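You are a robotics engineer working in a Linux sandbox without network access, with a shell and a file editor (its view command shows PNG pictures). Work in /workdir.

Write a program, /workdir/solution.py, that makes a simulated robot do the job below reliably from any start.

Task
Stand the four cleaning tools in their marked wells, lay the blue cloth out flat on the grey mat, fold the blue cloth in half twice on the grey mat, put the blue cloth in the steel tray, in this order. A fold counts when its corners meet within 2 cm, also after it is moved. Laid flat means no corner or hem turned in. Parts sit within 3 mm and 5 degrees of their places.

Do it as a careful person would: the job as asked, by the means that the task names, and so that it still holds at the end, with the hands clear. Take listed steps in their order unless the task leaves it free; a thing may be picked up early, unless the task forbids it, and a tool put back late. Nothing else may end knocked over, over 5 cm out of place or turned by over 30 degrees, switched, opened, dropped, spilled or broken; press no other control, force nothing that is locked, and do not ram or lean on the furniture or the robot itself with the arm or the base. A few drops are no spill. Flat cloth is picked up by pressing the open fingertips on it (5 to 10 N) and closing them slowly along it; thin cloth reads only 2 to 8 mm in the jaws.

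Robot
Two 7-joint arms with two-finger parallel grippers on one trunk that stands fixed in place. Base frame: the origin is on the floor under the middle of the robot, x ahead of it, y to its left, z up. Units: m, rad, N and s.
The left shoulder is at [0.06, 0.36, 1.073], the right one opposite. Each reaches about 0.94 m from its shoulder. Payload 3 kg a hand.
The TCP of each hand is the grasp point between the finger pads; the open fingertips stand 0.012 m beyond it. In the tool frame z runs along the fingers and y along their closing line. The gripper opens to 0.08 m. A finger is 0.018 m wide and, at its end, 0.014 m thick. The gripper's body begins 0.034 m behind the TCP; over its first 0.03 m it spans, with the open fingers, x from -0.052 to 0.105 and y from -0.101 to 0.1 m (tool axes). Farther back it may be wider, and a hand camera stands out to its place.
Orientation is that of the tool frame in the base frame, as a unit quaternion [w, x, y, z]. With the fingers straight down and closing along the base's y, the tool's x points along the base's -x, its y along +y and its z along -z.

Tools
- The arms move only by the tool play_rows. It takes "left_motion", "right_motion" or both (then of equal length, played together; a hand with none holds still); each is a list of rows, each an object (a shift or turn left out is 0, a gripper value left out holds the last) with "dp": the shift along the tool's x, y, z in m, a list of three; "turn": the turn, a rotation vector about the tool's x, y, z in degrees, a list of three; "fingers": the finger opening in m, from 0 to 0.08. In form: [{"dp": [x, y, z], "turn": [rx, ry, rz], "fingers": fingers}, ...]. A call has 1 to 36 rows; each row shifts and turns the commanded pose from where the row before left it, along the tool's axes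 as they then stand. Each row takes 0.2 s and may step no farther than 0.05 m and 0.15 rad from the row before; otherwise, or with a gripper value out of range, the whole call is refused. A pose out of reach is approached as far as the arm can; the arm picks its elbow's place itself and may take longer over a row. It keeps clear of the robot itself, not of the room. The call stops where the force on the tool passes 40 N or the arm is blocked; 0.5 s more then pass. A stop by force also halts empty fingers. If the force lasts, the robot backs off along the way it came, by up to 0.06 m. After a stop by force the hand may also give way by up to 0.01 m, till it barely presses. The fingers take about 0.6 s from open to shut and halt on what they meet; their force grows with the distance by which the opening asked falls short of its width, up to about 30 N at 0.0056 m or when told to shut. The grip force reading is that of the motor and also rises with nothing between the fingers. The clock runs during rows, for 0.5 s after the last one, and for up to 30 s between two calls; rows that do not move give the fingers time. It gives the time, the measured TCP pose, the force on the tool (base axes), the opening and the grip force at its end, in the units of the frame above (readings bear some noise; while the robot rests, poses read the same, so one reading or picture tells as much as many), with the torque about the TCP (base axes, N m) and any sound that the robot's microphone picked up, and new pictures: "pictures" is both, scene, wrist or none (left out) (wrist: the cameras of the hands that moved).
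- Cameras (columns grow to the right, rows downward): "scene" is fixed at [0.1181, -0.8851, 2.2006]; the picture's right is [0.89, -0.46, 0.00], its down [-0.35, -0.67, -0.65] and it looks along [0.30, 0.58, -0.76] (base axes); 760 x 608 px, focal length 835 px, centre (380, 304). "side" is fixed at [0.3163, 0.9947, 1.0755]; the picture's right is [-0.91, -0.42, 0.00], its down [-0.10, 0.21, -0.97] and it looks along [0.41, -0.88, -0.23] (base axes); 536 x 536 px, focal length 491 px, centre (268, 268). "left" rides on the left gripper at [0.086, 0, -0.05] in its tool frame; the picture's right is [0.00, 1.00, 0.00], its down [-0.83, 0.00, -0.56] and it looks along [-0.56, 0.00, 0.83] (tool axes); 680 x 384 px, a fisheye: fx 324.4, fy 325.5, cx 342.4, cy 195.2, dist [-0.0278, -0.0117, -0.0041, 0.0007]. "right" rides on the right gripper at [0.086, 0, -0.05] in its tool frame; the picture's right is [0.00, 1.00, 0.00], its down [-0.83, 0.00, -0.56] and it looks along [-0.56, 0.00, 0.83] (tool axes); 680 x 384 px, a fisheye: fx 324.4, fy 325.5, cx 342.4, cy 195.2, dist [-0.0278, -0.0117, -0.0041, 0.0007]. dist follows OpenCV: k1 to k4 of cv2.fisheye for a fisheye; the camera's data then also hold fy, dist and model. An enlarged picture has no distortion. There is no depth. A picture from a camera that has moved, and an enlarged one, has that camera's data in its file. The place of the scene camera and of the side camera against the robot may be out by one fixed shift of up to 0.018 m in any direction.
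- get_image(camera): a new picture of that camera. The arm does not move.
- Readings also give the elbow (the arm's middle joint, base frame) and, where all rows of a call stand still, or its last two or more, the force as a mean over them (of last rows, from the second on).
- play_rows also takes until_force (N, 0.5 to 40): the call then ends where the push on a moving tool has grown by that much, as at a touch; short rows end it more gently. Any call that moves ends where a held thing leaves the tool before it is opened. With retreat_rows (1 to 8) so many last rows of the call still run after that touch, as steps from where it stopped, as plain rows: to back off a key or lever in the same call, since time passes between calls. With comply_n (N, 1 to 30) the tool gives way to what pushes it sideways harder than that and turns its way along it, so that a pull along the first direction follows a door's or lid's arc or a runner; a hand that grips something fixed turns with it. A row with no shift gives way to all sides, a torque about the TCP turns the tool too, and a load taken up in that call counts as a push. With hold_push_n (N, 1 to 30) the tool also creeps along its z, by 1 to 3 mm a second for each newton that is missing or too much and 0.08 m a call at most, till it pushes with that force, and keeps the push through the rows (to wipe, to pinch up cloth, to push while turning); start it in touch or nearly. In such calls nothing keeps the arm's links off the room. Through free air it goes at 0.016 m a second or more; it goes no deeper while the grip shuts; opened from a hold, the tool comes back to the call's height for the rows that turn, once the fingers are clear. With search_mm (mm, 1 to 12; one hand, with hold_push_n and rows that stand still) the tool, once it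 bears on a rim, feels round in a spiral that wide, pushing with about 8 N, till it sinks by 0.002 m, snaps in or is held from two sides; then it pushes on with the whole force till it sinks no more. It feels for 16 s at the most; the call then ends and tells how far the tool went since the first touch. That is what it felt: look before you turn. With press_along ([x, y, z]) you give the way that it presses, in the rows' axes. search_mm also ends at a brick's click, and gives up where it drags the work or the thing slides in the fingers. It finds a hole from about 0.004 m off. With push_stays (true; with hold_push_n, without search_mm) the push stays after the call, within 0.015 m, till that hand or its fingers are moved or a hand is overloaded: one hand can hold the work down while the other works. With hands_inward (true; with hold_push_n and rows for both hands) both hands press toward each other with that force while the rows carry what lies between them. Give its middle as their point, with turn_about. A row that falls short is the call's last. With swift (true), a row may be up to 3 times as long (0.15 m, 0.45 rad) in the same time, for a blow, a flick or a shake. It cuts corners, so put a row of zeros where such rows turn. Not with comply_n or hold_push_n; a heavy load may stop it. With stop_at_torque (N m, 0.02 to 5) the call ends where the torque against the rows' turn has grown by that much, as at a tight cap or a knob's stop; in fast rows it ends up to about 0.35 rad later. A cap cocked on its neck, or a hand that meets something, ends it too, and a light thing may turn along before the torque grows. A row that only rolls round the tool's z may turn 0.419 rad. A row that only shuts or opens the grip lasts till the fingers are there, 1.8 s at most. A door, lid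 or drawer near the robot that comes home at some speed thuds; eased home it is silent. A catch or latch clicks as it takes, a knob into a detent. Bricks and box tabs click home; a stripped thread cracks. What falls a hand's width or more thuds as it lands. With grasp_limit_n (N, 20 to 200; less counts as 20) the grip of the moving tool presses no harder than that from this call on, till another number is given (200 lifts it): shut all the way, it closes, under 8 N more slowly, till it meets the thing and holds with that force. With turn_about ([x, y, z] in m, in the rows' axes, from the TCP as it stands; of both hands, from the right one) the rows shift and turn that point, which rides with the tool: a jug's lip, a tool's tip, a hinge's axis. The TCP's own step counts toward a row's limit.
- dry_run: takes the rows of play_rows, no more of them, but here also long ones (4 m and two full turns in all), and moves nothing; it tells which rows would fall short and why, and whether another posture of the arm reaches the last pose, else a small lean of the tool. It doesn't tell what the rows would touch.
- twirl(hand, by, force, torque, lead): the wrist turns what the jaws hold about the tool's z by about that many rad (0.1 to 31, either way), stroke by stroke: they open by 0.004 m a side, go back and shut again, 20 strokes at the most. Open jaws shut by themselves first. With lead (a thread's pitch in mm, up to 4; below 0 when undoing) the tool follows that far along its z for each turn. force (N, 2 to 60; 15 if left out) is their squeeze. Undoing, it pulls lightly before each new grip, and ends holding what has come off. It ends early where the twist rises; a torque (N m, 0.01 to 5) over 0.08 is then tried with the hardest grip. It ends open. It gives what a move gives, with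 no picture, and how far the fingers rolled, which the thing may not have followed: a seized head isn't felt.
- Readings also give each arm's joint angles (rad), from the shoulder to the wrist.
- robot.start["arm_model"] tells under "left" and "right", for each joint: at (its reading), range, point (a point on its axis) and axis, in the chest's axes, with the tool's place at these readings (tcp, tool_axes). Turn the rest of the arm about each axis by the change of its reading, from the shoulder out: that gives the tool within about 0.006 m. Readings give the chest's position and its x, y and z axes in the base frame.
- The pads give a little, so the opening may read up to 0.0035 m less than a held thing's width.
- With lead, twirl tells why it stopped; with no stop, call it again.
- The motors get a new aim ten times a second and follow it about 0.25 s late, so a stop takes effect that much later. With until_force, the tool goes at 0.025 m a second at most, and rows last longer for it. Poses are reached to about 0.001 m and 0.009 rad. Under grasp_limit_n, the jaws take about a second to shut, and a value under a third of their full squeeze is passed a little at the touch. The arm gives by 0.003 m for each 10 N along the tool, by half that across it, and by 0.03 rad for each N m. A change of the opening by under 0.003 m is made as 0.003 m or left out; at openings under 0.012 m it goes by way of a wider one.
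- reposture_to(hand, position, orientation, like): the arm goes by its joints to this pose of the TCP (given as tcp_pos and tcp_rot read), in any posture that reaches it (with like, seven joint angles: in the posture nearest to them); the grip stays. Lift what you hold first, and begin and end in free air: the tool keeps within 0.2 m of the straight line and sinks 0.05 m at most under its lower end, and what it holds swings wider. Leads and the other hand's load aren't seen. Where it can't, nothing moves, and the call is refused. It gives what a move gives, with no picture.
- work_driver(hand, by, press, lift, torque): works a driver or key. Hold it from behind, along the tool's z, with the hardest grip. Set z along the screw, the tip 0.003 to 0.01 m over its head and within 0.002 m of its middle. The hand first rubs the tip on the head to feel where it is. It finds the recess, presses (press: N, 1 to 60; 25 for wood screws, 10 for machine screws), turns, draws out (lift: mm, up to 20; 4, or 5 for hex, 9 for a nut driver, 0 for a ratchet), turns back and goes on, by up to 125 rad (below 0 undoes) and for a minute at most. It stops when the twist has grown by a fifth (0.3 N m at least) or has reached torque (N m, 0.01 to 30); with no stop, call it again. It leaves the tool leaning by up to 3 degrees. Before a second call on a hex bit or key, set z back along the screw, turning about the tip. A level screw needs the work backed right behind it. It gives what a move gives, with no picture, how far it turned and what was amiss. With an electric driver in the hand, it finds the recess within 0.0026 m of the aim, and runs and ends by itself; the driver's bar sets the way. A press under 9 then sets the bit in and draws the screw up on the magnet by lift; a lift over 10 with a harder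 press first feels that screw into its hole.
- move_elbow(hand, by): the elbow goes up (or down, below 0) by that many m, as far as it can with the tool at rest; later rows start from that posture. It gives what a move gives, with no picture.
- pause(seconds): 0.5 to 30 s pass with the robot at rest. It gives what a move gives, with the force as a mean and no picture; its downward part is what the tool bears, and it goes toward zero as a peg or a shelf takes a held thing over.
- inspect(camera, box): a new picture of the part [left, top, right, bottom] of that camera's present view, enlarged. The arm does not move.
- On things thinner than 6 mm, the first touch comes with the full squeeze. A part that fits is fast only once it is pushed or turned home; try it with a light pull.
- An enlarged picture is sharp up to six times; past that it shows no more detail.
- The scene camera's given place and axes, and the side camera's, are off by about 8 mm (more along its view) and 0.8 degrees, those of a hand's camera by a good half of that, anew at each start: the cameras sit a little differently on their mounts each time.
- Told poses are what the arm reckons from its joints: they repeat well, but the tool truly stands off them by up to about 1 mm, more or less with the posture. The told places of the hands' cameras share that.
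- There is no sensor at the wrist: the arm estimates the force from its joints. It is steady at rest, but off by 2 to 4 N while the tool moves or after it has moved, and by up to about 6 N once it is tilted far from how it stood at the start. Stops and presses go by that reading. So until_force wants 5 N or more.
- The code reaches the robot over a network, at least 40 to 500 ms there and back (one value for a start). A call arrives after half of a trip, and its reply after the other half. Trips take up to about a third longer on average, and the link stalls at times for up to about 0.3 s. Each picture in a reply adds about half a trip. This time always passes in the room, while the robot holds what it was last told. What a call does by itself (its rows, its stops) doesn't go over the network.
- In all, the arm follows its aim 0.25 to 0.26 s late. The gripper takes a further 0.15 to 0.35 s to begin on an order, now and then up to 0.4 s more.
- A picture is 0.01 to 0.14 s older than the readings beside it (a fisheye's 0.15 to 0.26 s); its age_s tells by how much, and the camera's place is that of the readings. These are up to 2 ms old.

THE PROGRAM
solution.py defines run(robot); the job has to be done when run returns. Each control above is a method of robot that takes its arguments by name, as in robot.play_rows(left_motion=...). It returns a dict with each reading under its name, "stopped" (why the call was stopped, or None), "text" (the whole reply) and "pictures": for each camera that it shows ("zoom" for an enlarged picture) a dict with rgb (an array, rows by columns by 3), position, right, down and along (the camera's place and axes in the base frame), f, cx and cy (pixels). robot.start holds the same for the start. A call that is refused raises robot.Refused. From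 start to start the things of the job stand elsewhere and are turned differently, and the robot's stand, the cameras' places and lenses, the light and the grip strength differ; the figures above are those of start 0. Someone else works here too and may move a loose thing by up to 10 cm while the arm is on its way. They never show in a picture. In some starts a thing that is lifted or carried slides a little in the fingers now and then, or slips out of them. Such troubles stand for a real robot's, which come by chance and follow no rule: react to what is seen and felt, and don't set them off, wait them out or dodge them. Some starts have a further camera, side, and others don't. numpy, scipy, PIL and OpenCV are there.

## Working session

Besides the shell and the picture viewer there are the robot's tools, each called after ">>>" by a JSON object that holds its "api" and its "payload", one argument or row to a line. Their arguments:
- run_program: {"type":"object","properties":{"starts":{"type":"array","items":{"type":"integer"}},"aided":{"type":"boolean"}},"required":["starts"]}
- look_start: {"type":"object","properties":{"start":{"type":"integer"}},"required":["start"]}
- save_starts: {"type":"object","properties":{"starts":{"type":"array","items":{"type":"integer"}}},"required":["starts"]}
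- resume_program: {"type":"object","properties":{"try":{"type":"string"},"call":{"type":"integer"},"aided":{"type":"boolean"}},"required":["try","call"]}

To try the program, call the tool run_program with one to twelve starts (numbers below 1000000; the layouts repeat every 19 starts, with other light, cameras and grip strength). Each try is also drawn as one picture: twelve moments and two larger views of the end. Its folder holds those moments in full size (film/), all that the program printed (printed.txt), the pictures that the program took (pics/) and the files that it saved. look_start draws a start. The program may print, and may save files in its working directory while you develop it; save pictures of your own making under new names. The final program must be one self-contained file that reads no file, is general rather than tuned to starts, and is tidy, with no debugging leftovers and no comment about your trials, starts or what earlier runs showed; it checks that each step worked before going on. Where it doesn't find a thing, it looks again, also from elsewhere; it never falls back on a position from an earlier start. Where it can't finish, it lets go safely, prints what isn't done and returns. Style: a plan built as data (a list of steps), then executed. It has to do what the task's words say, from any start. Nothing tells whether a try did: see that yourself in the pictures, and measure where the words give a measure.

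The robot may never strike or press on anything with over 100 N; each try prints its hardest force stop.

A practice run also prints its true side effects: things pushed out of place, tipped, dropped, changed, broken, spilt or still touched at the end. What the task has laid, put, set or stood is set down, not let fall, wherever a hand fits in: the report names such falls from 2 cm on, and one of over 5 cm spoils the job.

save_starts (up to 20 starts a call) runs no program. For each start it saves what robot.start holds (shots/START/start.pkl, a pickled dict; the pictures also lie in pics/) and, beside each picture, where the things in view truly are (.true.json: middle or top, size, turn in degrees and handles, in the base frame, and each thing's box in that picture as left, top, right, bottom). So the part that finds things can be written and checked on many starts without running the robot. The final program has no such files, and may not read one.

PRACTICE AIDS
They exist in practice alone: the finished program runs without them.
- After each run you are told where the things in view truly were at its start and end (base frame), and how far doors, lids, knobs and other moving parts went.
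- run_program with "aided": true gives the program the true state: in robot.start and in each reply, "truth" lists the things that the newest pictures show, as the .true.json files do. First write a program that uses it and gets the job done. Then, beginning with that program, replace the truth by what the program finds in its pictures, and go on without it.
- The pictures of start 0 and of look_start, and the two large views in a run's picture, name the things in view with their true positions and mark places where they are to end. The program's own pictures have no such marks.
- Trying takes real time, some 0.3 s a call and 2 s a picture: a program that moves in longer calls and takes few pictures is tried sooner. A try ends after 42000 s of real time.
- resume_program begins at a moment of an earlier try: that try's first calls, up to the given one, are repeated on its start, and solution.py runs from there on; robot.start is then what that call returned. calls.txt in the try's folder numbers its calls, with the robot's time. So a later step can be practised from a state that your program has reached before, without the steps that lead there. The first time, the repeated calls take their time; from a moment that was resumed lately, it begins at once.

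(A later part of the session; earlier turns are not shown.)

```bash
cd /workdir; ls; ls dev runs | head -100; wc -l dev/*.py solution.py
```

```text
dev
pics
runs
shots
solution.py
start0
dev:
base.py
base2.py
base3.py
crop.py
lg.sh
m.py
m0.jpg
m1.jpg
m2.jpg
m3.jpg
mont.py
o.jpg
o2.jpg
sumr.py
tr.py
zm.py

runs:
002_start0
003_start0
004_start0
004_start3
004_start5
005_start0
005_start1
005_start3
005_start4
005_start5
005_start7
006_start0
006_start1
006_start3
006_start4
006_start5
006_start6
006_start7
006_start9
007_start0
007_start1
007_start2
007_start3
007_start4
007_start5
007_start6
007_start7
007_start8
007_start9
008_start3
009_start0
009_start1
009_start3
009_start4
009_start5
009_start7
010_start0
010_start1
010_start10
010_start11
010_start2
010_start3
010_start4
010_start5
010_start6
010_start7
010_start8
010_start9
011_start0
011_start1
011_start3
011_start9
012_start0
012_start1
012_start10
012_start12
012_start2
012_start3
012_start4
012_start5
012_start6
012_start7
012_start8
012_start9
013_start0
013_start1
013_start10
013_start13
013_start16
013_start2
013_start3
013_start5
013_start6
013_start7
013_start8
013_start9
014_start0
014_start1
014_start11
014_start12
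014_start14
  140 dev/base.py
  134 dev/base2.py
  119 dev/base3.py
    7 dev/crop.py
   12 dev/m.py
   11 dev/mont.py
   12 dev/sumr.py
   12 dev/tr.py
    7 dev/zm.py
  402 solution.py
  856 total
```

```bash
cd /workdir; cat dev/base.py
```

```text
import numpy as np, cv2, pickle
from scipy.spatial.transform import Rotation as Rot
def quat2R(q): return Rot.from_quat([q[1],q[2],q[3],q[0]]).as_matrix()
DOWN=np.diag([-1.,1,-1])
def ori(yaw=0,pitch=0,roll=0):
    return Rot.from_euler('z',yaw,degrees=True).as_matrix()@DOWN@Rot.from_euler('y',pitch,degrees=True).as_matrix()@Rot.from_euler('x',roll,degrees=True).as_matrix()
class Bot:
    def __init__(s,robot): s.r=robot; s.last=robot.start
    def pose(s,h): return np.array(s.last[h+'_tcp_pos']),quat2R(s.last[h+'_tcp_rot'])
    def rows(s,p,R,p1,R1,n,f=None):
        rv=Rot.from_matrix(R.T@R1).as_rotvec()/n; out=[]
        for i in range(n):
            row={'dp':(R.T@((p1-p)/n)).tolist(),'turn':np.degrees(rv).tolist()}
            if f is not None: row['fingers']=f
            out.append(row); R=R@Rot.from_rotvec(rv).as_matrix()
        return out
    def go(s,step=0.04,pictures='none',kw={},**t):
        n=1;P={}
        for h,v in t.items():
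            p,R=s.pose(h); p1=np.array(v[0],float) if v[0] is not None else p; R1=v[1] if v[1] is not None else R
            n=max(n,int(np.ceil(np.linalg.norm(p1-p)/step)),int(np.ceil(Rot.from_matrix(R.T@R1).magnitude()/0.13))); P[h]=(p,R,p1,R1,v[2] if len(v)>2 else None)
        rows={h:s.rows(*v[:4],n,v[4]) for h,v in P.items()}
        for k in range(0,n,36):
            a={h+'_motion':r[k:k+36] for h,r in rows.items()}
            s.last=s.r.play_rows(**a,pictures=pictures if k+36>=n else 'none',**kw)
            if s.last['stopped']: print('stopped',s.last['stopped']); break
        return s.last
import time
T0=time.time()
def tr(r): return {t['name']:t for t in r['truth']}
def st(r,tag,hs=('left','right')):
    s=f"[{time.time()-T0:.0f}s t={r.get('time_s')}] {tag}:"
    for h in hs: s+=f" {h[0]} p{r[h+'_tcp_pos']} F{r[h+'_force']} o{r[h+'_opening']} g{r[h+'_grasp_force']}"
    if r['stopped']: s+=' STOP '+str(r['stopped'])
    print(s)
    extra=[l for l in r['text'].split('\n') if not l.startswith(('time_s','left_','right_','chest','left joints','right joints'))]
    if extra: print('    ',extra)
    if 'truth' in r:
        for t in r['truth']:
            if t['name']=='blue cloth': print('     cloth',t['own_corners'],t['lies_open'],t['top_z'])
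def play(b,pictures='none',**kw):
    b.last=b.r.play_rows(pictures=pictures,**kw); return b.last
def zoom(b,cam,P,size):
    c=b.r.start['pictures'][cam] if cam in b.r.start.get('pictures',{}) else CAMS.get(cam)
    if c is None: c=CAMS[cam]=b.r.get_image(camera=cam)['pictures'][cam]
    d=np.array(P)-c['position']; z=d@c['along']; u=c['cx']+c['f']*(d@c['right'])/z; v=c['cy']+c['f']*(d@c['down'])/z; r=c['f']*size/z/2
    H,W=c['rgb'].shape[:2]
    return b.r.inspect(camera=cam,box=[int(max(0,u-r)),int(max(0,v-r)),int(min(W,u+r)),int(min(H,v+r))])
CAMS={}
def ori2(yaw=0,lean=0,az=0):
    """yaw about vertical; fingers then lean by `lean` degrees toward azimuth az"""
    a=np.radians(az); ax=np.array([np.sin(a),-np.cos(a),0])
    return Rot.from_rotvec(ax*np.radians(lean)).as_matrix()@ori(yaw)
def path(b,ways,ns,pictures='none',**kw):
    """ways: {hand:[(p,R[,f]),...]}, ns rows per segment"""
    rows={}
    for h,W in ways.items():
        p,R=b.pose(h); rows[h]=[]
        for w,n in zip(W,ns):
            p1=np.array(w[0],float); R1=w[1] if w[1] is not None else R
            rows[h]+=b.rows(p,R,p1,R1,n,w[2] if len(w)>2 else None); p,R=p1,R1
    N=sum(ns)
    for k in range(0,N,36):
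        b.last=b.r.play_rows(**{h+'_motion':r[k:k+36] for h,r in rows.items()},pictures=pictures if k+36>=N else 'none',**kw)
        if b.last['stopped']: break
    return b.last
def both(hs,rows): return {h+'_motion':rows for h in hs}
def closing(w,step=0.004):
    fs=list(np.arange(w-step,SHUT[0]+0.0035,-step))+[SHUT[0]]*4 if not SHUT[0] else list(np.arange(w-step,0.0119,-step))+[SHUT[0]]*5
    return [{'fingers':float(f),'dp':[0.00002*(-1)**i,0,0]} for i,f in enumerate(fs)]
LR=('left','right')
SHUT=[0.0]
V=lambda *a: np.array(a,float)

LAYOUT={(0.562, 0.526): 0, (0.792, 0.562): 1, (0.591, 0.404): 2, (0.575, 0.518): 3, (0.569, 0.405): 4, (0.397, 0.436): 5, (0.578, 0.46): 6, (0.524, 0.376): 7, (0.487, 0.431): 8, (0.561, 0.563): 9, (0.597, 0.4): 10, (0.499, 0.408): 11, (0.453, 0.434): 12, (0.578, 0.412): 13, (0.789, 0.495): 14, (0.574, 0.466): 15, (0.798, 0.401): 16, (0.543, 0.456): 17, (0.717, 0.352): 18}

import builtins
def print(*a):
    with open('log.txt','a') as f: builtins.print(*a,file=f)
def layout(robot): return LAYOUT.get(tuple(tr(robot.start)['dust blower']['centre'][:2]))
Z=V(0,0,1)
def corners(b):
    for t in b.last['truth']:
        if t['name']=='blue cloth':
            C=np.array(t['own_corners']); C[:,2]=0; return C
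def matc(robot):
    T=tr(robot.start); m=np.array(T['grey mat'].get('top') or T['grey mat']['centre']); m[2]=0; return m
def unit(v): return v/np.linalg.norm(v)
SH={'left':V(0.06,0.36,1.073),'right':V(0.06,-0.36,1.073)}
def wrist(h,p,R):
    z=R[:,2]; q=p-0.207*z-SH[h]; a=q@z; return np.hypot(a,np.linalg.norm(q-a*z)-0.088)
def reach(h,p,yaw,lim=0.70):
    d=p-SH[h]; az=np.degrees(np.arctan2(d[1],d[0]))
    for l in range(0,50,2):
        R=ori2(yaw,l,az)
        if wrist(h,p,R)<lim: break
    return R
def yawof(v): return np.degrees(np.arctan2(v[1],v[0]))
def drive(b,rows,pictures='none',**kw):
    N=len(next(iter(rows.values()))); k=0
    import re
    while k<N:
        r=play(b,pictures if k+36>=N else 'none',**{h+'_motion':x[k:k+36] for h,x in rows.items()},**kw)
        if r['stopped']:
            st(r,'  stop'); mm=re.search(r'row (\d+)',r['stopped']); k+=int(mm.group(1)) if mm else 36
        else: k+=36
    return b.last
def pinch(b,G,w,mode,push=7,pics='wrist'):
    hs=list(G)
    st(b.go(**{h:(G[h][0]+0.759*Z,G[h][1],w) for h in hs}),'near',hs)
    st(play(b,**both(hs,[{}]*4),hold_push_n=push,pictures=pics),'press',hs)
    if mode=='step': rows=closing(w)
    elif mode=='pure': rows=[{'fingers':float(f)} for f in (w*0.75,w*0.5,w*0.25,0)]
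    else: rows=[{'fingers':0.0},{},{}]
    st(drive(b,{h:rows for h in hs},pics,hold_push_n=push,**({'grasp_limit_n':30} if mode=='limit' else {})),'close',hs)
def path2(b,ways,ns,pictures='none',**kw):
    rows={h:[] for h in ways}; cur={h:b.pose(h) for h in ways}
    for k,n in enumerate(ns):
        nxt={h:(np.array(W[k][0],float),W[k][1] if W[k][1] is not None else cur[h][1]) for h,W in ways.items()}
        for h in ways: n=max(n,int(np.ceil(np.linalg.norm(nxt[h][0]-cur[h][0])/0.049)),int(np.ceil(Rot.from_matrix(cur[h][1].T@nxt[h][1]).magnitude()/0.145)))
        for h,W in ways.items(): rows[h]+=b.rows(*cur[h],*nxt[h],n,W[k][2] if len(W[k])>2 else None)
        cur=nxt
    return drive(b,rows,pictures,**kw)
def pinch2(b,site,w,tail,push,pics='wrist',tries=3,step=0.004):
    """site(h)-> hem point, inward n, R"""
    todo=list(site(None)); G={}
    for t in range(tries):
        for h in todo:
            p,n,R=site(h); G[h]=(p+(tail+w/2)*n,R)
        b.go(**{h:(G[h][0]+0.775*Z,G[h][1],w) for h in todo})
        b.go(**{h:(G[h][0]+0.757*Z,G[h][1],w) for h in todo},step=0.01)
        for k in range(3):
            play(b,**both(todo,[{}]*4),hold_push_n=push)
            if min(b.last[h+'_force'][2] for h in todo)>push-2: break
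        st(b.last,'press',todo)
        st(drive(b,{h:closing(w,step) for h in todo},pics,hold_push_n=push),'close',todo)
        print('PINCH',t,w,tail,push,{h:b.last[h+'_opening'] for h in todo})
        todo=[h for h in todo if b.last[h+'_opening']<0.0008]
        if not todo: return G
        b.go(**{h:(G[h][0]+0.775*Z,G[h][1],w) for h in todo},step=0.01)
```

```bash
cd /workdir; cat dev/base2.py; cat dev/base3.py
```

```text
def cl(b): return [t for t in b.last['truth'] if t['name']=='blue cloth'][0]
def gaps(b,tag):
    C=np.array(cl(b)['own_corners']); d=lambda i,j:(round(1000*np.linalg.norm((C[i]-C[j])[:2])),round(1000*np.linalg.norm(C[i]-C[j])))
    print('GAPS',tag,'01',d(0,1),'32',d(3,2),'max',max(d(i,j)[0] for i in range(4) for j in range(i)),max(d(i,j)[1] for i in range(4) for j in range(i)),'z',C[:,2].tolist(),'open',cl(b)['lies_open'],'top',cl(b)['top_z'],cl(b)['corners'])
def layflat(b,w=0.04,tail=-0.003,push=8,inset=0.014):
    robot=b.r; C=corners(b); m=matc(robot)
    e=unit(C[3]-C[0]); n=np.array([e[1],-e[0],0]); yaw=yawof(e)-90
    Rr=ori(yaw+90); Rl=ori(yaw-90)
    q,d=C[2]+0.02*n,0.07*n
    b.go(right=(q+0.9*Z,Rr,0.0),left=(V(m[0]-0.2,m[1],1.0),Rl,w))
    b.go(right=(q+0.758*Z,Rr))
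    play(b,right_motion=[{}]*4,hold_push_n=5)
    drive(b,{'right':[{'dp':(Rr.T@d/7).tolist()}]*7},hold_push_n=5)
    b.go(right=(q+d+0.81*Z,Rr,w),step=0.02)
    def site(h):
        if h is None: return LR
        C=corners(b); e=unit(C[3]-C[0]); n=np.array([e[1],-e[0],0]); s=1 if h=='left' else -1
        return C[3 if s>0 else 0]-s*(0.014 if h=='left' else inset)*e,n,ori(yawof(e)-90-90*s)
    b.go(**{h:(site(h)[0]+0.82*Z,site(h)[2]) for h in LR})
    G=pinch2(b,site,w,tail,push,pics='none' if 0 else 'wrist')
    if not G: return
    pr,pl=G['right'][0],G['left'][0]
    d=np.linalg.norm(pr-pl)/2; y=m[1]-0.02
    path2(b,{'right':[(pr+0.8*Z,Rr),(pr+0.03*n+1.04*Z,Rr)],'left':[(pl+0.8*Z,Rl),(pl+0.03*n+1.04*Z,Rl)]},[3,9])
    if min(b.last[h+'_opening'] for h in LR)<0.0005: return
    Rr=ori(90);Rl=ori(-90); used=w+tail
    x=m[0]+0.115; x1=m[0]-0.17+used; z0=0.754+0.265-used
    W={'right':[],'left':[]}
    for (xx,zz) in [(m[0]-0.1,1.04),(x,z0+0.035),(x,z0),(x-0.08,z0-0.07),(x-0.16,z0-0.145),(x1+0.025,0.782),(x1,0.759)]:
        for h,s in(('right',-1),('left',1)):
            p=V(xx,y+s*d,zz); W[h].append((p,reach(h,p,-90*s)))
    path2(b,W,[9,8,1,4,4,4,3])
    Rs={'right':Rr,'left':Rl}
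    play(b,**both(LR,[{}]*4),hold_push_n=5); k=int(w/0.005)
    drive(b,{h:[{'dp':(Rs[h].T@V(-0.003,0,0)).tolist(),'fingers':0.005*(i+1)} for i in range(k)]+[{}] for h in LR},hold_push_n=5)
    st(path2(b,{h:[(b.pose(h)[0]+0.03*Z,None),(b.pose(h)[0]+0.15*Z,None)] for h in LR},[2,3],'wrist'),'FLAT')
    return True
def release(b,hs,u,mode):
    """u: direction of the lay"""
    if mode=='iron':
        play(b,**both(hs,[{}]*4),hold_push_n=5)
        drive(b,{h:[{'dp':(b.pose(h)[1].T@(0.003*u)).tolist(),'fingers':0.005*(i+1)} for i in range(8)]+[{}] for h in hs},hold_push_n=5)
    elif mode=='push':
        drive(b,{h:[{'fingers':0.05}] for h in hs})
        path2(b,{h:[(b.pose(h)[0]+0.004*Z,None),(b.pose(h)[0]+0.004*Z+0.045*u,None)] for h in hs},[1,4])
    else: drive(b,{h:[{'fingers':0.04}] for h in hs})
    return path2(b,{h:[(b.pose(h)[0]+0.03*Z,None),(b.pose(h)[0]+0.17*Z,None)] for h in hs},[2,4],'wrist')
X=V(1,0,0);Y=V(0,1,0)
def peek(b,P,size=0.36):
    if 'side' in b.r.start.get('pictures',{}): zoom(b,'side',P,size)
def laypath(L,ramp=0.06):
    """(distance before the end, fingertip height) pairs, rows"""
    return [(L+ramp,L+0.012),(L,L-0.012),(0.03,0.028),(0.0,0.004)],[5,7,3]
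def dirv(a): return V(np.cos(np.radians(a)),np.sin(np.radians(a)),0)
def fold1(b,m,d2,mode,w=0.04,inset=0.016):
    def site(h):
        if h is None: return LR
        C=corners(b); e=unit(C[2]-C[1]); n=np.array([e[1],-e[0],0]); s=1 if h=='left' else -1
        p=(C[2] if s>0 else C[1])-0.138*n-s*inset*e
        return p,n,reach(h,p+0.755*Z,yawof(e)-90-90*s,0.708)
    b.go(**{h:(site(h)[0]+0.82*Z,site(h)[2]) for h in LR})
    G=pinch2(b,site,w,-w/2,8)
    if not G: return
    d=np.linalg.norm(G['left'][0]-G['right'][0])/2+0.001
    st(path2(b,{h:[(G[h][0]+0.79*Z,None),(G[h][0]+0.89*Z,None)] for h in LR},[3,6],'wrist'),'hang')
    if min(b.last[h+'_opening'] for h in LR)<0.0005: return
    u=dirv(d2); v=dirv(d2+90); Lh=0.138-w/2
    S=m+V(-0.178+0.138*abs(v[0])+0.069*u[0],-0.173+0.138*v[1]+0.069*u[1],0); E=S-0.049*u
    W={h:[] for h in LR}
    def add(c,a,z):
        for h,s in(('right',-1),('left',1)):
            p=c+s*d*dirv(a+90)+z*Z; W[h].append((p,reach(h,p,a-90*s,0.708)))
    pts,ns=laypath(Lh,0.03)
    if mode=='straight':
        for back,hh in pts: add(E+back*u,d2,0.7548+hh)
        ns=[10]+ns
    else:
        piv=E-d*v; a0=10; E0=piv+d*dirv(a0+90)+0.01*X
        for back,hh in pts: add(E0+back*dirv(a0),a0,0.7548+hh)
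        for k in (1,2,3):
            a=a0+(d2-a0)*k/3; add(piv+d*dirv(a+90)+0.01*X*(1-k/3),a,0.759)
        ns=[10]+ns+[3,3,3]
    st(path2(b,W,ns),'laid1')
    release(b,LR,-u,'push'); gaps(b,'FOLD1'); peek(b,S+0.76*Z)
    return True
def fold2(b,m,leans,w,il,ir,rel,push=8):
    C=corners(b); A=(C[0]+C[1])/2; B=(C[2]+C[3])/2; v=unit(B-A); u=np.array([v[1],-v[0],0]); d2=yawof(u); M=(A+B)/2
    P={'right':(M-(0.138-ir)*u,ori2(d2,leans[0],d2)),'left':(M-il*u,ori2(d2-180,leans[1],d2+180))}
    b.go(right=(P['right'][0]+0.88*Z-0.06*u-0.05*Y,P['right'][1]),left=(P['left'][0]+0.88*Z+0.12*Y,P['left'][1]))
    b.go(**{h:(P[h][0]+0.82*Z,P[h][1]) for h in LR})
    G=pinch2(b,lambda h: LR if h is None else (P[h][0],v,P[h][1]),w,-w/2,push)
    if not G: return
    st(path2(b,{h:[(G[h][0]+0.79*Z,None),(G[h][0]+0.895*Z,None)] for h in LR},[3,6],'wrist'),'hang2'); peek(b,M+0.82*Z,0.3)
    Q=m+V(-0.07,-0.06,0); E=Q-(0.069-w/2)*v; g=np.linalg.norm(P['left'][0]-P['right'][0])/2
    pts,ns=laypath(0.138-w/2,0.05)
    W={h:[(E+s*g*u+back*v+(0.757+hh)*Z,P[h][1]) for back,hh in pts] for h,s in(('right',-1),('left',1))}
    st(path2(b,W,[6]+ns,'wrist'),'laid2')
    release(b,LR,-v,rel); gaps(b,'FOLD2'); peek(b,Q+0.76*Z,0.25)
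    return Q,u,v
def totray(b,m,Q,u,v,w,tail,off,mode):
    d2=yawof(u); T=m+V(0.145,-0.325,0); h='right'
    x=min(T[0],max(T[0]-0.03,0.84)); ye=T[1]-0.05
    lean=next(l for l in range(0,40,2) if wrist(h,V(x,ye,0.762),ori2(180,l,0))<0.708)
    P=Q-0.069*v+off*u; R=ori2(d2+180,lean,d2)
    b.go(left=(Q+V(-0.05,0.3,0.98),ori(-90)),right=(P+0.9*Z-0.05*u,ori(d2+90)))
    b.go(right=(P+0.85*Z,R),pictures='wrist')
    G=pinch2(b,lambda k: [h] if k is None else (P,v,R),w,tail,8)
    if not G: return
    P=G[h][0]; Lh=0.138-(w+tail)+0.004
    st(path2(b,{h:[(P+0.79*Z+0.005*v,None),(P+0.915*Z+0.06*v,None)]},[3,6],'wrist'),'hang3',[h]); peek(b,P+0.82*Z+0.06*v,0.3)
    W=[]
    prof=[(0.2,Lh+0.04),(0.15,Lh+0.03),(Lh+0.025,Lh+0.005),(Lh,Lh-0.012),(0.03,0.028),(0,0.005)] if mode=='hang' else [(0.22,Lh+0.01),(0.17,Lh-0.03),(0.12,0.07),(0.07,0.05),(0.03,0.028),(0,0.005)]
    for back,hh in prof:
        p=V(x+off,ye+back,0.758+hh)
        l=next((l for l in range(lean,50,2) if wrist(h,p,ori2(180,l,0))<0.712),48); W.append((p,ori2(180,l,0)))
    st(path2(b,{h:W},[8,2,2,3,6,3],'wrist'),'laid3',[h])
    release(b,[h],-Y,'free'); gaps(b,'TRAY'); peek(b,T+0.76*Z,0.3)
def C3(b): return np.array(cl(b)['own_corners'])
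def mm(v): return np.round(np.asarray(v)*1000).astype(int).tolist()
def scoop(b,S,w,tail,shift,push,pics='wrist'):
    """S: {hand:(edge point, inward n, R)}"""
    hs=list(S); G={h:S[h][0]+(tail+w/2)*S[h][1] for h in hs}
    b.go(**{h:(G[h]+0.785*Z,S[h][2],w) for h in hs})
    b.go(**{h:(G[h]+0.758*Z,S[h][2],w) for h in hs},step=0.01)
    for k in range(4):
        play(b,**both(hs,[{}]*4),hold_push_n=push)
        if min(b.last[h+'_force'][2] for h in hs)>push-2: break
    rows={}
    for h in hs:
        rows[h]=[]; f0=w
        for i,f in enumerate([r['fingers'] for r in closing(w)]):
            d=(f0-f)*shift*S[h][1]+0.00002*(-1)**i*S[h][1]; f0=f
            rows[h].append({'fingers':float(f),'dp':(S[h][2].T@d).tolist()})
    return drive(b,rows,pics,hold_push_n=push)
def rel(b,tag,u,v,o):
    C=C3(b); print('REL',tag,'u',mm((C-o)@u),'v',mm((C-o)@v),'z',mm(C[:,2]-0.743),'max',round(1000*max(np.linalg.norm(C[i]-C[j]) for i in range(4) for j in range(i))))
def cpinch(b,G,w,push,step=0.004,pics='wrist'):
    hs=list(G)
    b.go(**{h:(G[h][0]+0.785*Z,G[h][1],w) for h in hs})
    b.go(**{h:(G[h][0]+0.759*Z,G[h][1],w) for h in hs},step=0.01)
    for k in range(4):
        play(b,**both(hs,[{}]*4),hold_push_n=push)
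        if min(b.last[h+'_force'][2] for h in hs)>push-2: break
    st(drive(b,{h:closing(w,step) for h in hs},pics,hold_push_n=push),'cclose',hs)
def fold2c(b,m,w,push,il=0.016,ir=0.012,step=0.004,leans=(8,2),wr=None):
    C=corners(b); A=(C[0]+C[1])/2; B=(C[2]+C[3])/2; v=unit(B-A); u=np.array([v[1],-v[0],0]); d2=yawof(u); H=(A+B)/2
    P={'right':(H-(0.136-ir)*u,ori2(d2,leans[0],d2)),'left':(H-il*u,ori2(d2-180,leans[1],d2+180))}
    b.go(right=(P['right'][0]+0.88*Z-0.06*u-0.05*Y,P['right'][1]),left=(P['left'][0]+0.88*Z+0.12*Y,P['left'][1]))
    st(b.go(**{h:(P[h][0]+0.82*Z,P[h][1],w) for h in LR},pictures='wrist'),'over')
    rel(b,'before',u,v,H)
    cpinch(b,P,w,push,step); rel(b,'closed',u,v,H)
    Lh=0.138-w/2
    st(path2(b,{h:[(P[h][0]+0.79*Z,None),(P[h][0]+(0.757+Lh+0.025)*Z,None)] for h in LR},[3,6],'wrist'),'hang2'); rel(b,'hang',u,v,H); peek(b,H-0.069*u+0.82*Z,0.3)
    Q=m+V(-0.03,-0.04,0); E=Q-(0.069-w/2)*v; g=np.linalg.norm(P['left'][0]-P['right'][0])/2
    pts,ns=laypath(Lh,0.05)
    W={h:[(E+s*g*u+back*v+(0.757+hh)*Z,P[h][1]) for back,hh in pts] for h,s in(('right',-1),('left',1))}
    st(path2(b,W,[6]+ns,'wrist'),'laid2'); rel(b,'laid',u,v,Q)
    return Q,u,v
def carry(b,m,Q,u,v,mode,regrip):
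    h='right'; T=m+V(0.145,-0.325,0)
    p,R=b.pose(h)
    hs=LR if regrip else ['left']
    drive(b,{k:[{'fingers':0.03}] for k in hs})
    path2(b,{k:[(b.pose(k)[0]+0.06*Z,None)] for k in hs},[4])
    b.go(left=(Q+V(-0.08,0.12,0.93),ori(-90)),pictures='wrist'); b.go(left=(Q+V(-0.1,0.3,1.0),ori(-90))); rel(b,'free',u,v,Q); peek(b,Q+0.76*Z,0.25)
    if regrip:
        b.go(right=(p-0.002*Z,R,0.03),step=0.015); drive(b,{h:[{'fingers':0.015},{'fingers':0.0}]},'wrist'); st(b.last,'regrip',[h]); rel(b,'regrip',u,v,Q)
    d2=yawof(u); p0=p*V(1,1,0); a0=yawof(p0-Q); r=np.linalg.norm(p0-Q)
    far=np.linalg.norm((T-SH[h])[:2]); a1=-60 if far<0.72 else -80 if far<0.8 else -100
    P1=T+r*dirv(a1); W=[]
    if mode=='drag':
        c1=p0+0.08*dirv(a0+25); c2=P1-0.17*dirv(a1-10); c=Q.copy(); N=22
        for t in np.linspace(0,1,N+1)[1:]:
            q=(1-t)**3*p0+3*t*(1-t)**2*c1+3*t*t*(1-t)*c2+t**3*P1; c=q-r*unit(q-c); a=yawof(q-c)
            z=0.762+0.05*min(1,t/0.2,(1-t)/0.2); W.append((q+z*Z,reach(h,q+z*Z,d2+a-a0,0.708)))
        st(path2(b,{h:W[:13]},[1]*13,'wrist'),'mid',[h]); peek(b,W[12][0]-0.04*Z,0.35)
        st(path2(b,{h:W[13:]},[1]*9,'wrist'),'in',[h])
    else:
        Lh=0.165; yaw=d2+a1-a0
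        st(path2(b,{h:[(p0+0.80*Z-0.01*dirv(a0),None),(p0+(0.757+Lh+0.05)*Z-0.1*dirv(a0),ori(d2))]},[3,7],'wrist'),'hang3',[h]); rel(b,'hang3',u,v,b.pose(h)[0]); peek(b,b.pose(h)[0]-0.08*Z,0.3)
        for back,hh in [(Lh+0.03,Lh+0.04),(Lh+0.02,Lh+0.005),(Lh-0.01,Lh-0.015),(0.03,0.028),(0,0.005)]:
            q=P1-back*dirv(a1)+(0.758+hh)*Z; W.append((q,reach(h,q,yaw,0.708)))
        st(path2(b,{h:W},[10,2,3,8,3],'wrist'),'in',[h])
    rel(b,'in',X,Y,T)
    drive(b,{h:[{'fingers':0.025}]}); path2(b,{h:[(b.pose(h)[0]+0.05*Z,None),(T+V(-0.1,0,0.95),ori(0,0,0) if 0 else None)]},[3,5],'wrist'); rel(b,'TRAY',X,Y,T); zoom(b,'scene',T+0.75*Z,0.3)

def endover(b,m,w,ik,il,rel_mode,roll=2.5):
    C=C3(b); A=(C[0]+C[1])/2; B=(C[2]+C[3])/2; v=unit((B-A)*V(1,1,0)); u=np.array([v[1],-v[0],0]); d2=yawof(u)
    K=C[[3,2]][np.argmax(C[[3,2]]@v)]*V(1,1,0); o=B*V(1,1,0)
    rr=lambda R,r: Rot.from_rotvec(np.radians(r)*V(np.sin(np.radians(d2-90)),-np.cos(np.radians(d2-90)),0)).as_matrix()@R
    R0={'right':ori2(d2,12,d2),'left':ori2(d2-180,4,d2+180)}
    S={'right':(K-(0.134-il)*u,-v,rr(R0['right'],roll)),'left':(K-ik*u,-v,rr(R0['left'],roll))}
    b.go(right=(S['right'][0]+0.9*Z-0.06*u-0.1*Y,S['right'][2]),left=(S['left'][0]+0.9*Z+0.05*Y,S['left'][2]))
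    st(b.go(**{h:(S[h][0]+0.82*Z,S[h][2],w) for h in LR},pictures='wrist'),'over'); rel(b,'before',u,v,o)
    st(scoop(b,S,w,-0.005,0.5,8),'scoop'); rel(b,'closed',u,v,o)
    e=w-0.005; P={h:b.pose(h)[0]*V(1,1,0) for h in LR}; r=0.138-e
    W={h:[(P[h]-r*(1-np.cos(a))*v+(0.762+0.85*r*np.sin(a))*Z,R0[h]) for a in np.radians([15,30,50,70,90,110,130,150])] for h in LR}
    st(path2(b,{h:W[h][:5] for h in LR},[1]*5,'wrist'),'top'); rel(b,'top',u,v,o); peek(b,o-0.138*v-0.069*u+0.8*Z,0.3)
    path2(b,{h:W[h][5:] for h in LR},[1]*3)
    C=C3(b); tgt=(C[0]+C[1])/2*V(1,1,0)+e*v; dv=(tgt-P['left'])@v; du=(tgt-(C[2]+C[3])/2)@u
    st(path2(b,{h:[(P[h]+dv*v+du*u+0.772*Z,None)] for h in LR},[4],'wrist'),'down'); rel(b,'down',u,v,o)
    release(b,LR,-v,rel_mode); rel(b,'FOLD2',u,v,o); Q=tgt+(0.069-e)*v-0.069*u
    b.go(left=(Q+V(-0.1,0.3,1.0),ori(-90)),right=(Q+V(-0.2,-0.2,1.05),ori(90))); peek(b,Q+0.76*Z,0.25); zoom(b,'scene',Q+0.76*Z,0.25)
def guard(f):
    def run(robot):
        try: f(robot)
        except Exception:
            import traceback; print('CRASH',traceback.format_exc()[-600:])
    return run
def hairpin(b,m,w,ik,il,rel_mode,roll=2.5):
    C=C3(b); A=(C[0]+C[1])/2; B=(C[2]+C[3])/2; v=unit((B-A)*V(1,1,0)); u=np.array([v[1],-v[0],0]); d2=yawof(u)
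    K=C[[3,2]][np.argmax(C[[3,2]]@v)]*V(1,1,0); o=B*V(1,1,0); K=K+((o-K)@u)*u
    rr=lambda R,r: Rot.from_rotvec(np.radians(r)*V(np.sin(np.radians(d2-90)),-np.cos(np.radians(d2-90)),0)).as_matrix()@R
    R0={'right':ori2(d2,12,d2),'left':ori2(d2-180,4,d2+180)}
    S={'right':(K-(0.134-il)*u,-v,rr(R0['right'],roll)),'left':(K-ik*u,-v,rr(R0['left'],roll))}
    b.go(right=(S['right'][0]+0.9*Z-0.06*u-0.1*Y,S['right'][2]),left=(S['left'][0]+0.9*Z+0.05*Y,S['left'][2]))
    st(b.go(**{h:(S[h][0]+0.82*Z,S[h][2],w) for h in LR},pictures='wrist'),'over'); rel(b,'before',u,v,o)
    st(scoop(b,S,w,-0.005,0.5,8),'scoop'); rel(b,'closed',u,v,o)
    e=w-0.005; P={h:b.pose(h)[0]*V(1,1,0) for h in LR}; Lh=0.276-e; r=0.138-e
    def way(pts,ns,pics='none',du=0): return path2(b,{h:[(P[h]+a*v+(0.03+du)*u+(0.7548+z)*Z,R0[h]) for a,z in pts] for h in LR},ns,pics)
    t=-0.02   # where the free end touches down
    st(way([(-0.02,0.06),(-0.05,0.17),(t+0.035,Lh+0.025)],[3,4,5],'wrist'),'hang'); rel(b,'hang',u,v,o); peek(b,o-0.04*u+0.86*Z,0.4)
    st(way([(t+0.03,Lh+0.008),(t-0.02,Lh-0.014),(t-0.14,r+0.012)],[2,4,7],'wrist'),'leg1'); rel(b,'leg1',u,v,o); peek(b,o-0.069*v-0.04*u+0.8*Z,0.3)
    C=C3(b); K0=(C[0]+C[1])/2*V(1,1,0); a0=(K0-P['left'])@v; du=(K0-(C[2]+C[3])/2)@u; a1=a0-e+0.008
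    st(way([(a1-r*(1-np.cos(x)),0.016+0.85*r*np.sin(x)) for x in np.radians([80,60,40,20,0])],[2]*5,'wrist',du),'down'); rel(b,'down',u,v,o)
    release(b,LR,v,rel_mode); rel(b,'FOLD2',u,v,o); Q=K0-0.069*v-0.069*u
    b.go(left=(Q+V(-0.1,0.3,1.0),ori(-90)),right=(Q+V(-0.1,-0.15,1.02),ori(135))); peek(b,Q+0.76*Z,0.25)
    return Q,u,v
def drag(b,m,Q,u,v,off,zc,w=0.04):
    d2=yawof(u); T=m+V(0.145,-0.325,0); h='right'
    far=np.linalg.norm((T-SH[h])[:2]); lean=0 if far<0.74 else 10 if far<0.8 else 18
    P=Q-0.066*v+off*u; R=lambda turn: ori2(d2+180+turn,lean,d2+turn)
    b.go(right=(P+0.86*Z,R(0),w),pictures='wrist')
    Rs=Rot.from_rotvec(np.radians(2.5)*V(np.sin(np.radians(d2+90)),-np.cos(np.radians(d2+90)),0)).as_matrix()@R(0)
    st(scoop(b,{h:(P,v,Rs)},w,-0.008,0.5,8),'scoop3',[h]); rel(b,'closed3',u,v,Q)
    p0=b.pose(h)[0]*V(1,1,0); a0=yawof(p0-Q); r=np.linalg.norm(p0-Q); a1=-80 if abs(off)<0.01 else (-85 if off<0 else -60)
    P1=T+(r+0.005)*dirv(a1); W=[]
    if zc:
        c1=p0+0.1*dirv(a0+(10 if off>-0.01 else 35)); c2=P1-0.16*dirv(a1-5); c=Q.copy(); N=24
        for t in np.linspace(0,1,N+1)[1:]:
            q=(1-t)**3*p0+3*t*(1-t)**2*c1+3*t*t*(1-t)*c2+t**3*P1; c=q-0.07*unit(q-c); a=yawof(q-c)
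            z=0.763+(zc-0.763)*min(1,t/0.2,(1-t)/0.16); W.append((q+z*Z,R(a-a0)))
        st(path2(b,{h:W[:10]},[1]*10,'wrist'),'mid',[h]); rel(b,'mid',u,v,Q)
        st(path2(b,{h:W[10:17]},[1]*7,'wrist'),'rim',[h]); rel(b,'rim',X,Y,T); peek(b,W[16][0]-0.04*Z+0.04*Y,0.3)
        st(path2(b,{h:W[17:]},[1]*7,'wrist'),'in',[h])
    else:
        Lh=0.108
        st(path2(b,{h:[(p0+0.80*Z+0.01*v,None),(p0+(0.757+Lh+0.04)*Z+0.06*v,None)]},[3,7],'wrist'),'hang3',[h]); rel(b,'hang3',u,v,b.pose(h)[0]); peek(b,b.pose(h)[0]-0.06*Z,0.3)
        for back,hh in [(Lh+0.035,Lh+0.04),(Lh+0.025,Lh+0.005),(Lh-0.01,Lh-0.015),(0.03,0.028),(0,0.005)]:
            W.append((P1-back*dirv(a1)+(0.758+hh)*Z,R(a1-a0)))
        st(path2(b,{h:W},[10,2,3,8,3],'wrist'),'in',[h])
    rel(b,'in',X,Y,T)
    drive(b,{h:[{'fingers':0.03}]}); path2(b,{h:[(b.pose(h)[0]+0.05*Z,None),(T+V(-0.1,0,0.95),None)]},[3,5],'wrist'); rel(b,'TRAY',X,Y,T); peek(b,T+0.75*Z,0.3)
```

View /workdir/start0/pics/000_scene.png

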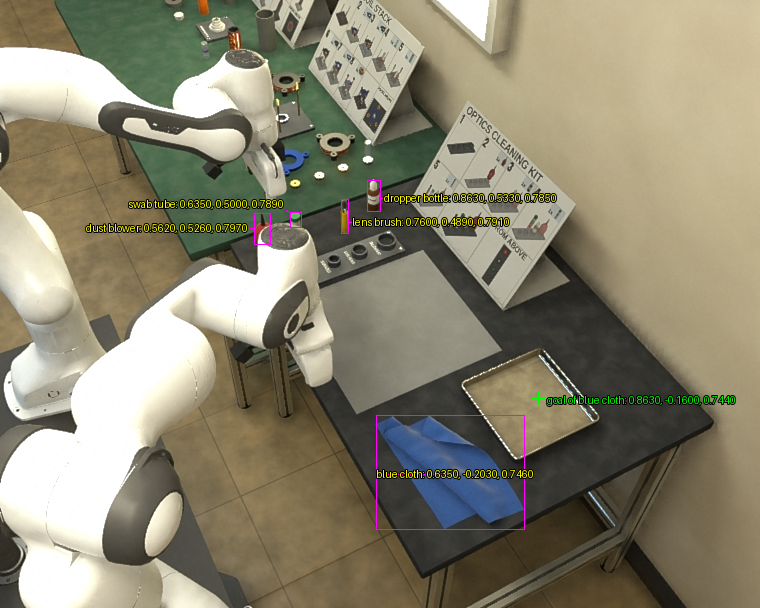

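```bash
cd /workdir; cat shots/0/pics/000_scene.true.json 2>/dev/null | head -c 5000; ls shots/0/pics; cat dev/lg.sh dev/zm.py dev/m.py; ls runs/016_start7 runs/016_start7/pics runs/016_start7/film
```

```text
{"time_s": 0.0, "things": [{"name": "dust blower", "centre": [0.562, 0.526, 0.797], "size": [0.047, 0.047, 0.115], "yaw": 94.0, "tilt": 0, "foot_top_z": [0.74, 0.855], "box": [254, 213, 270, 244]}, {"name": "dropper bottle", "centre": [0.863, 0.533, 0.785], "size": [0.03, 0.03, 0.09], "yaw": 16.0, "tilt": 0, "foot_top_z": [0.74, 0.83], "box": [367, 180, 380, 211]}, {"name": "swab tube", "centre": [0.635, 0.5, 0.789], "size": [0.024, 0.024, 0.098], "yaw": -106.0, "tilt": 0, "foot_top_z": [0.74, 0.838], "box": [290, 212, 301, 227]}, {"name": "lens brush", "centre": [0.76, 0.489, 0.791], "size": [0.016, 0.016, 0.103], "yaw": -67.0, "tilt": 0, "foot_top_z": [0.74, 0.843], "box": [341, 199, 348, 233]}, {"name": "blue cloth", "centre": [0.635, -0.203, 0.746], "corners": [[0.561, -0.05, 0.741], [0.568, -0.313, 0.741], [0.723, -0.351, 0.741], [0.667, -0.087, 0.748]], "top_z": 0.763, "own_corners": [[0.568, -0.313, 0.741], [0.723, -0.351, 0.741], [0.626, -0.121, 0.749], [0.561, -0.05, 0.741]], "lies_open": 0.51, "box": [376, 415, 524, 529]}, {"name": "grey mat", "top": [0.718, 0.165, 0.742], "size": [0.35, 0.36], "yaw": -90.0}, {"name": "steel tray", "top": [0.863, -0.16, 0.744], "size": [0.204, 0.204], "yaw": -90.0}]}000_left.json
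000_left.png
000_left.true.json
000_right.json
000_right.png
000_right.true.json
000_scene.json
000_scene.png
000_scene.true.json
000_side.json
000_side.png
000_side.true.json
#!/bin/bash
# lg.sh run pattern starts...
r=$1; p=$2; shift 2
for s in "$@"; do echo "== $s"; grep -hE "$p" runs/${r}_start$s/log.txt | sed -E 's/ open 0.*//; s/, / /g' | cut -c1-${W:-120}; done
import glob,sys,cv2,numpy as np
run,n,w=sys.argv[1],int(sys.argv[2]),int(sys.argv[3]); rows=[]
for d in sorted(glob.glob(f'/workdir/runs/{run}_start*'),key=lambda s:int(s.split('start')[-1])):
    ims=[cv2.resize(cv2.imread(f),(w,w),interpolation=cv2.INTER_AREA) for f in sorted(glob.glob(d+'/pics/*zoom.png'))[-n:]]
    ims+=[np.zeros((w,w,3),np.uint8)]*(n-len(ims)); r=np.hstack(ims); cv2.putText(r,d.split('start')[-1],(3,18),0,0.7,(0,255,255),2); rows.append(r)
if len(rows)%2: rows.append(rows[0]*0)
cv2.imwrite('/tmp/a.png',np.vstack([np.hstack(rows[k:k+2]) for k in range(0,len(rows),2)]))
import sys,cv2,numpy as np
# usage: m.py out cols width files...
out,cols,w=sys.argv[1],int(sys.argv[2]),int(sys.argv[3]); ims=[]
for f in sys.argv[4:]:
    im=cv2.imread(f); im=cv2.resize(im,(w,int(im.shape[0]*w/im.shape[1])),interpolation=cv2.INTER_AREA if w<im.shape[1] else cv2.INTER_CUBIC)
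    cv2.putText(im,'/'.join(f.split('/')[-3:]).replace('pics/','').replace('.png','').replace('.jpg','').replace('runs/',''),(3,14),0,0.45,(0,255,255),1); ims.append(im)
rows=[]
for k in range(0,len(ims),cols):
    g=ims[k:k+cols]; h=max(i.shape[0] for i in g); r=np.zeros((h,w*cols,3),np.uint8)
    for j,i in enumerate(g): r[:i.shape[0],j*w:(j+1)*w]=i
    rows.append(r)
cv2.imwrite(out,np.vstack(rows))
runs/016_start7:
calls.txt
film
film.png
log.txt
pics
printed.txt
solution.py

runs/016_start7/film:
00_0s.png
01_13s.png
02_21s.png
03_37s.png
04_51s.png
05_62s.png
06_75s.png
07_80s.png
08_94s.png
09_108s.png
10_115s.png
11_128s.png

runs/016_start7/pics:
000_left.json
000_left.png
000_right.json
000_right.png
000_scene.json
000_scene.png
000_side.json
000_side.png
012_left.json
012_left.png
012_right.json
012_right.png
019_left.json
019_left.png
019_right.json
019_right.png
026_left.json
026_left.png
026_right.json
026_right.png
028_left.json
028_left.png
028_right.json
028_right.png
033_left.json
033_left.png
033_right.json
033_right.png
035_zoom.json
035_zoom.png
037_left.json
037_left.png
037_right.json
037_right.png
046_left.json
046_left.png
046_right.json
046_right.png
048_left.json
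048_left.png
048_right.json
048_right.png
049_zoom.json
049_zoom.png
050_left.json
050_left.png
050_right.json
050_right.png
052_zoom.json
052_zoom.png
053_left.json
053_left.png
053_right.json
053_right.png
055_left.json
055_left.png
055_right.json
055_right.png
058_zoom.json
058_zoom.png
059_right.json
059_right.png
064_right.json
064_right.png
066_right.json
066_right.png
067_right.json
067_right.png
068_zoom.json
068_zoom.png
069_right.json
069_right.png
072_right.json
072_right.png
073_zoom.json
073_zoom.png
```

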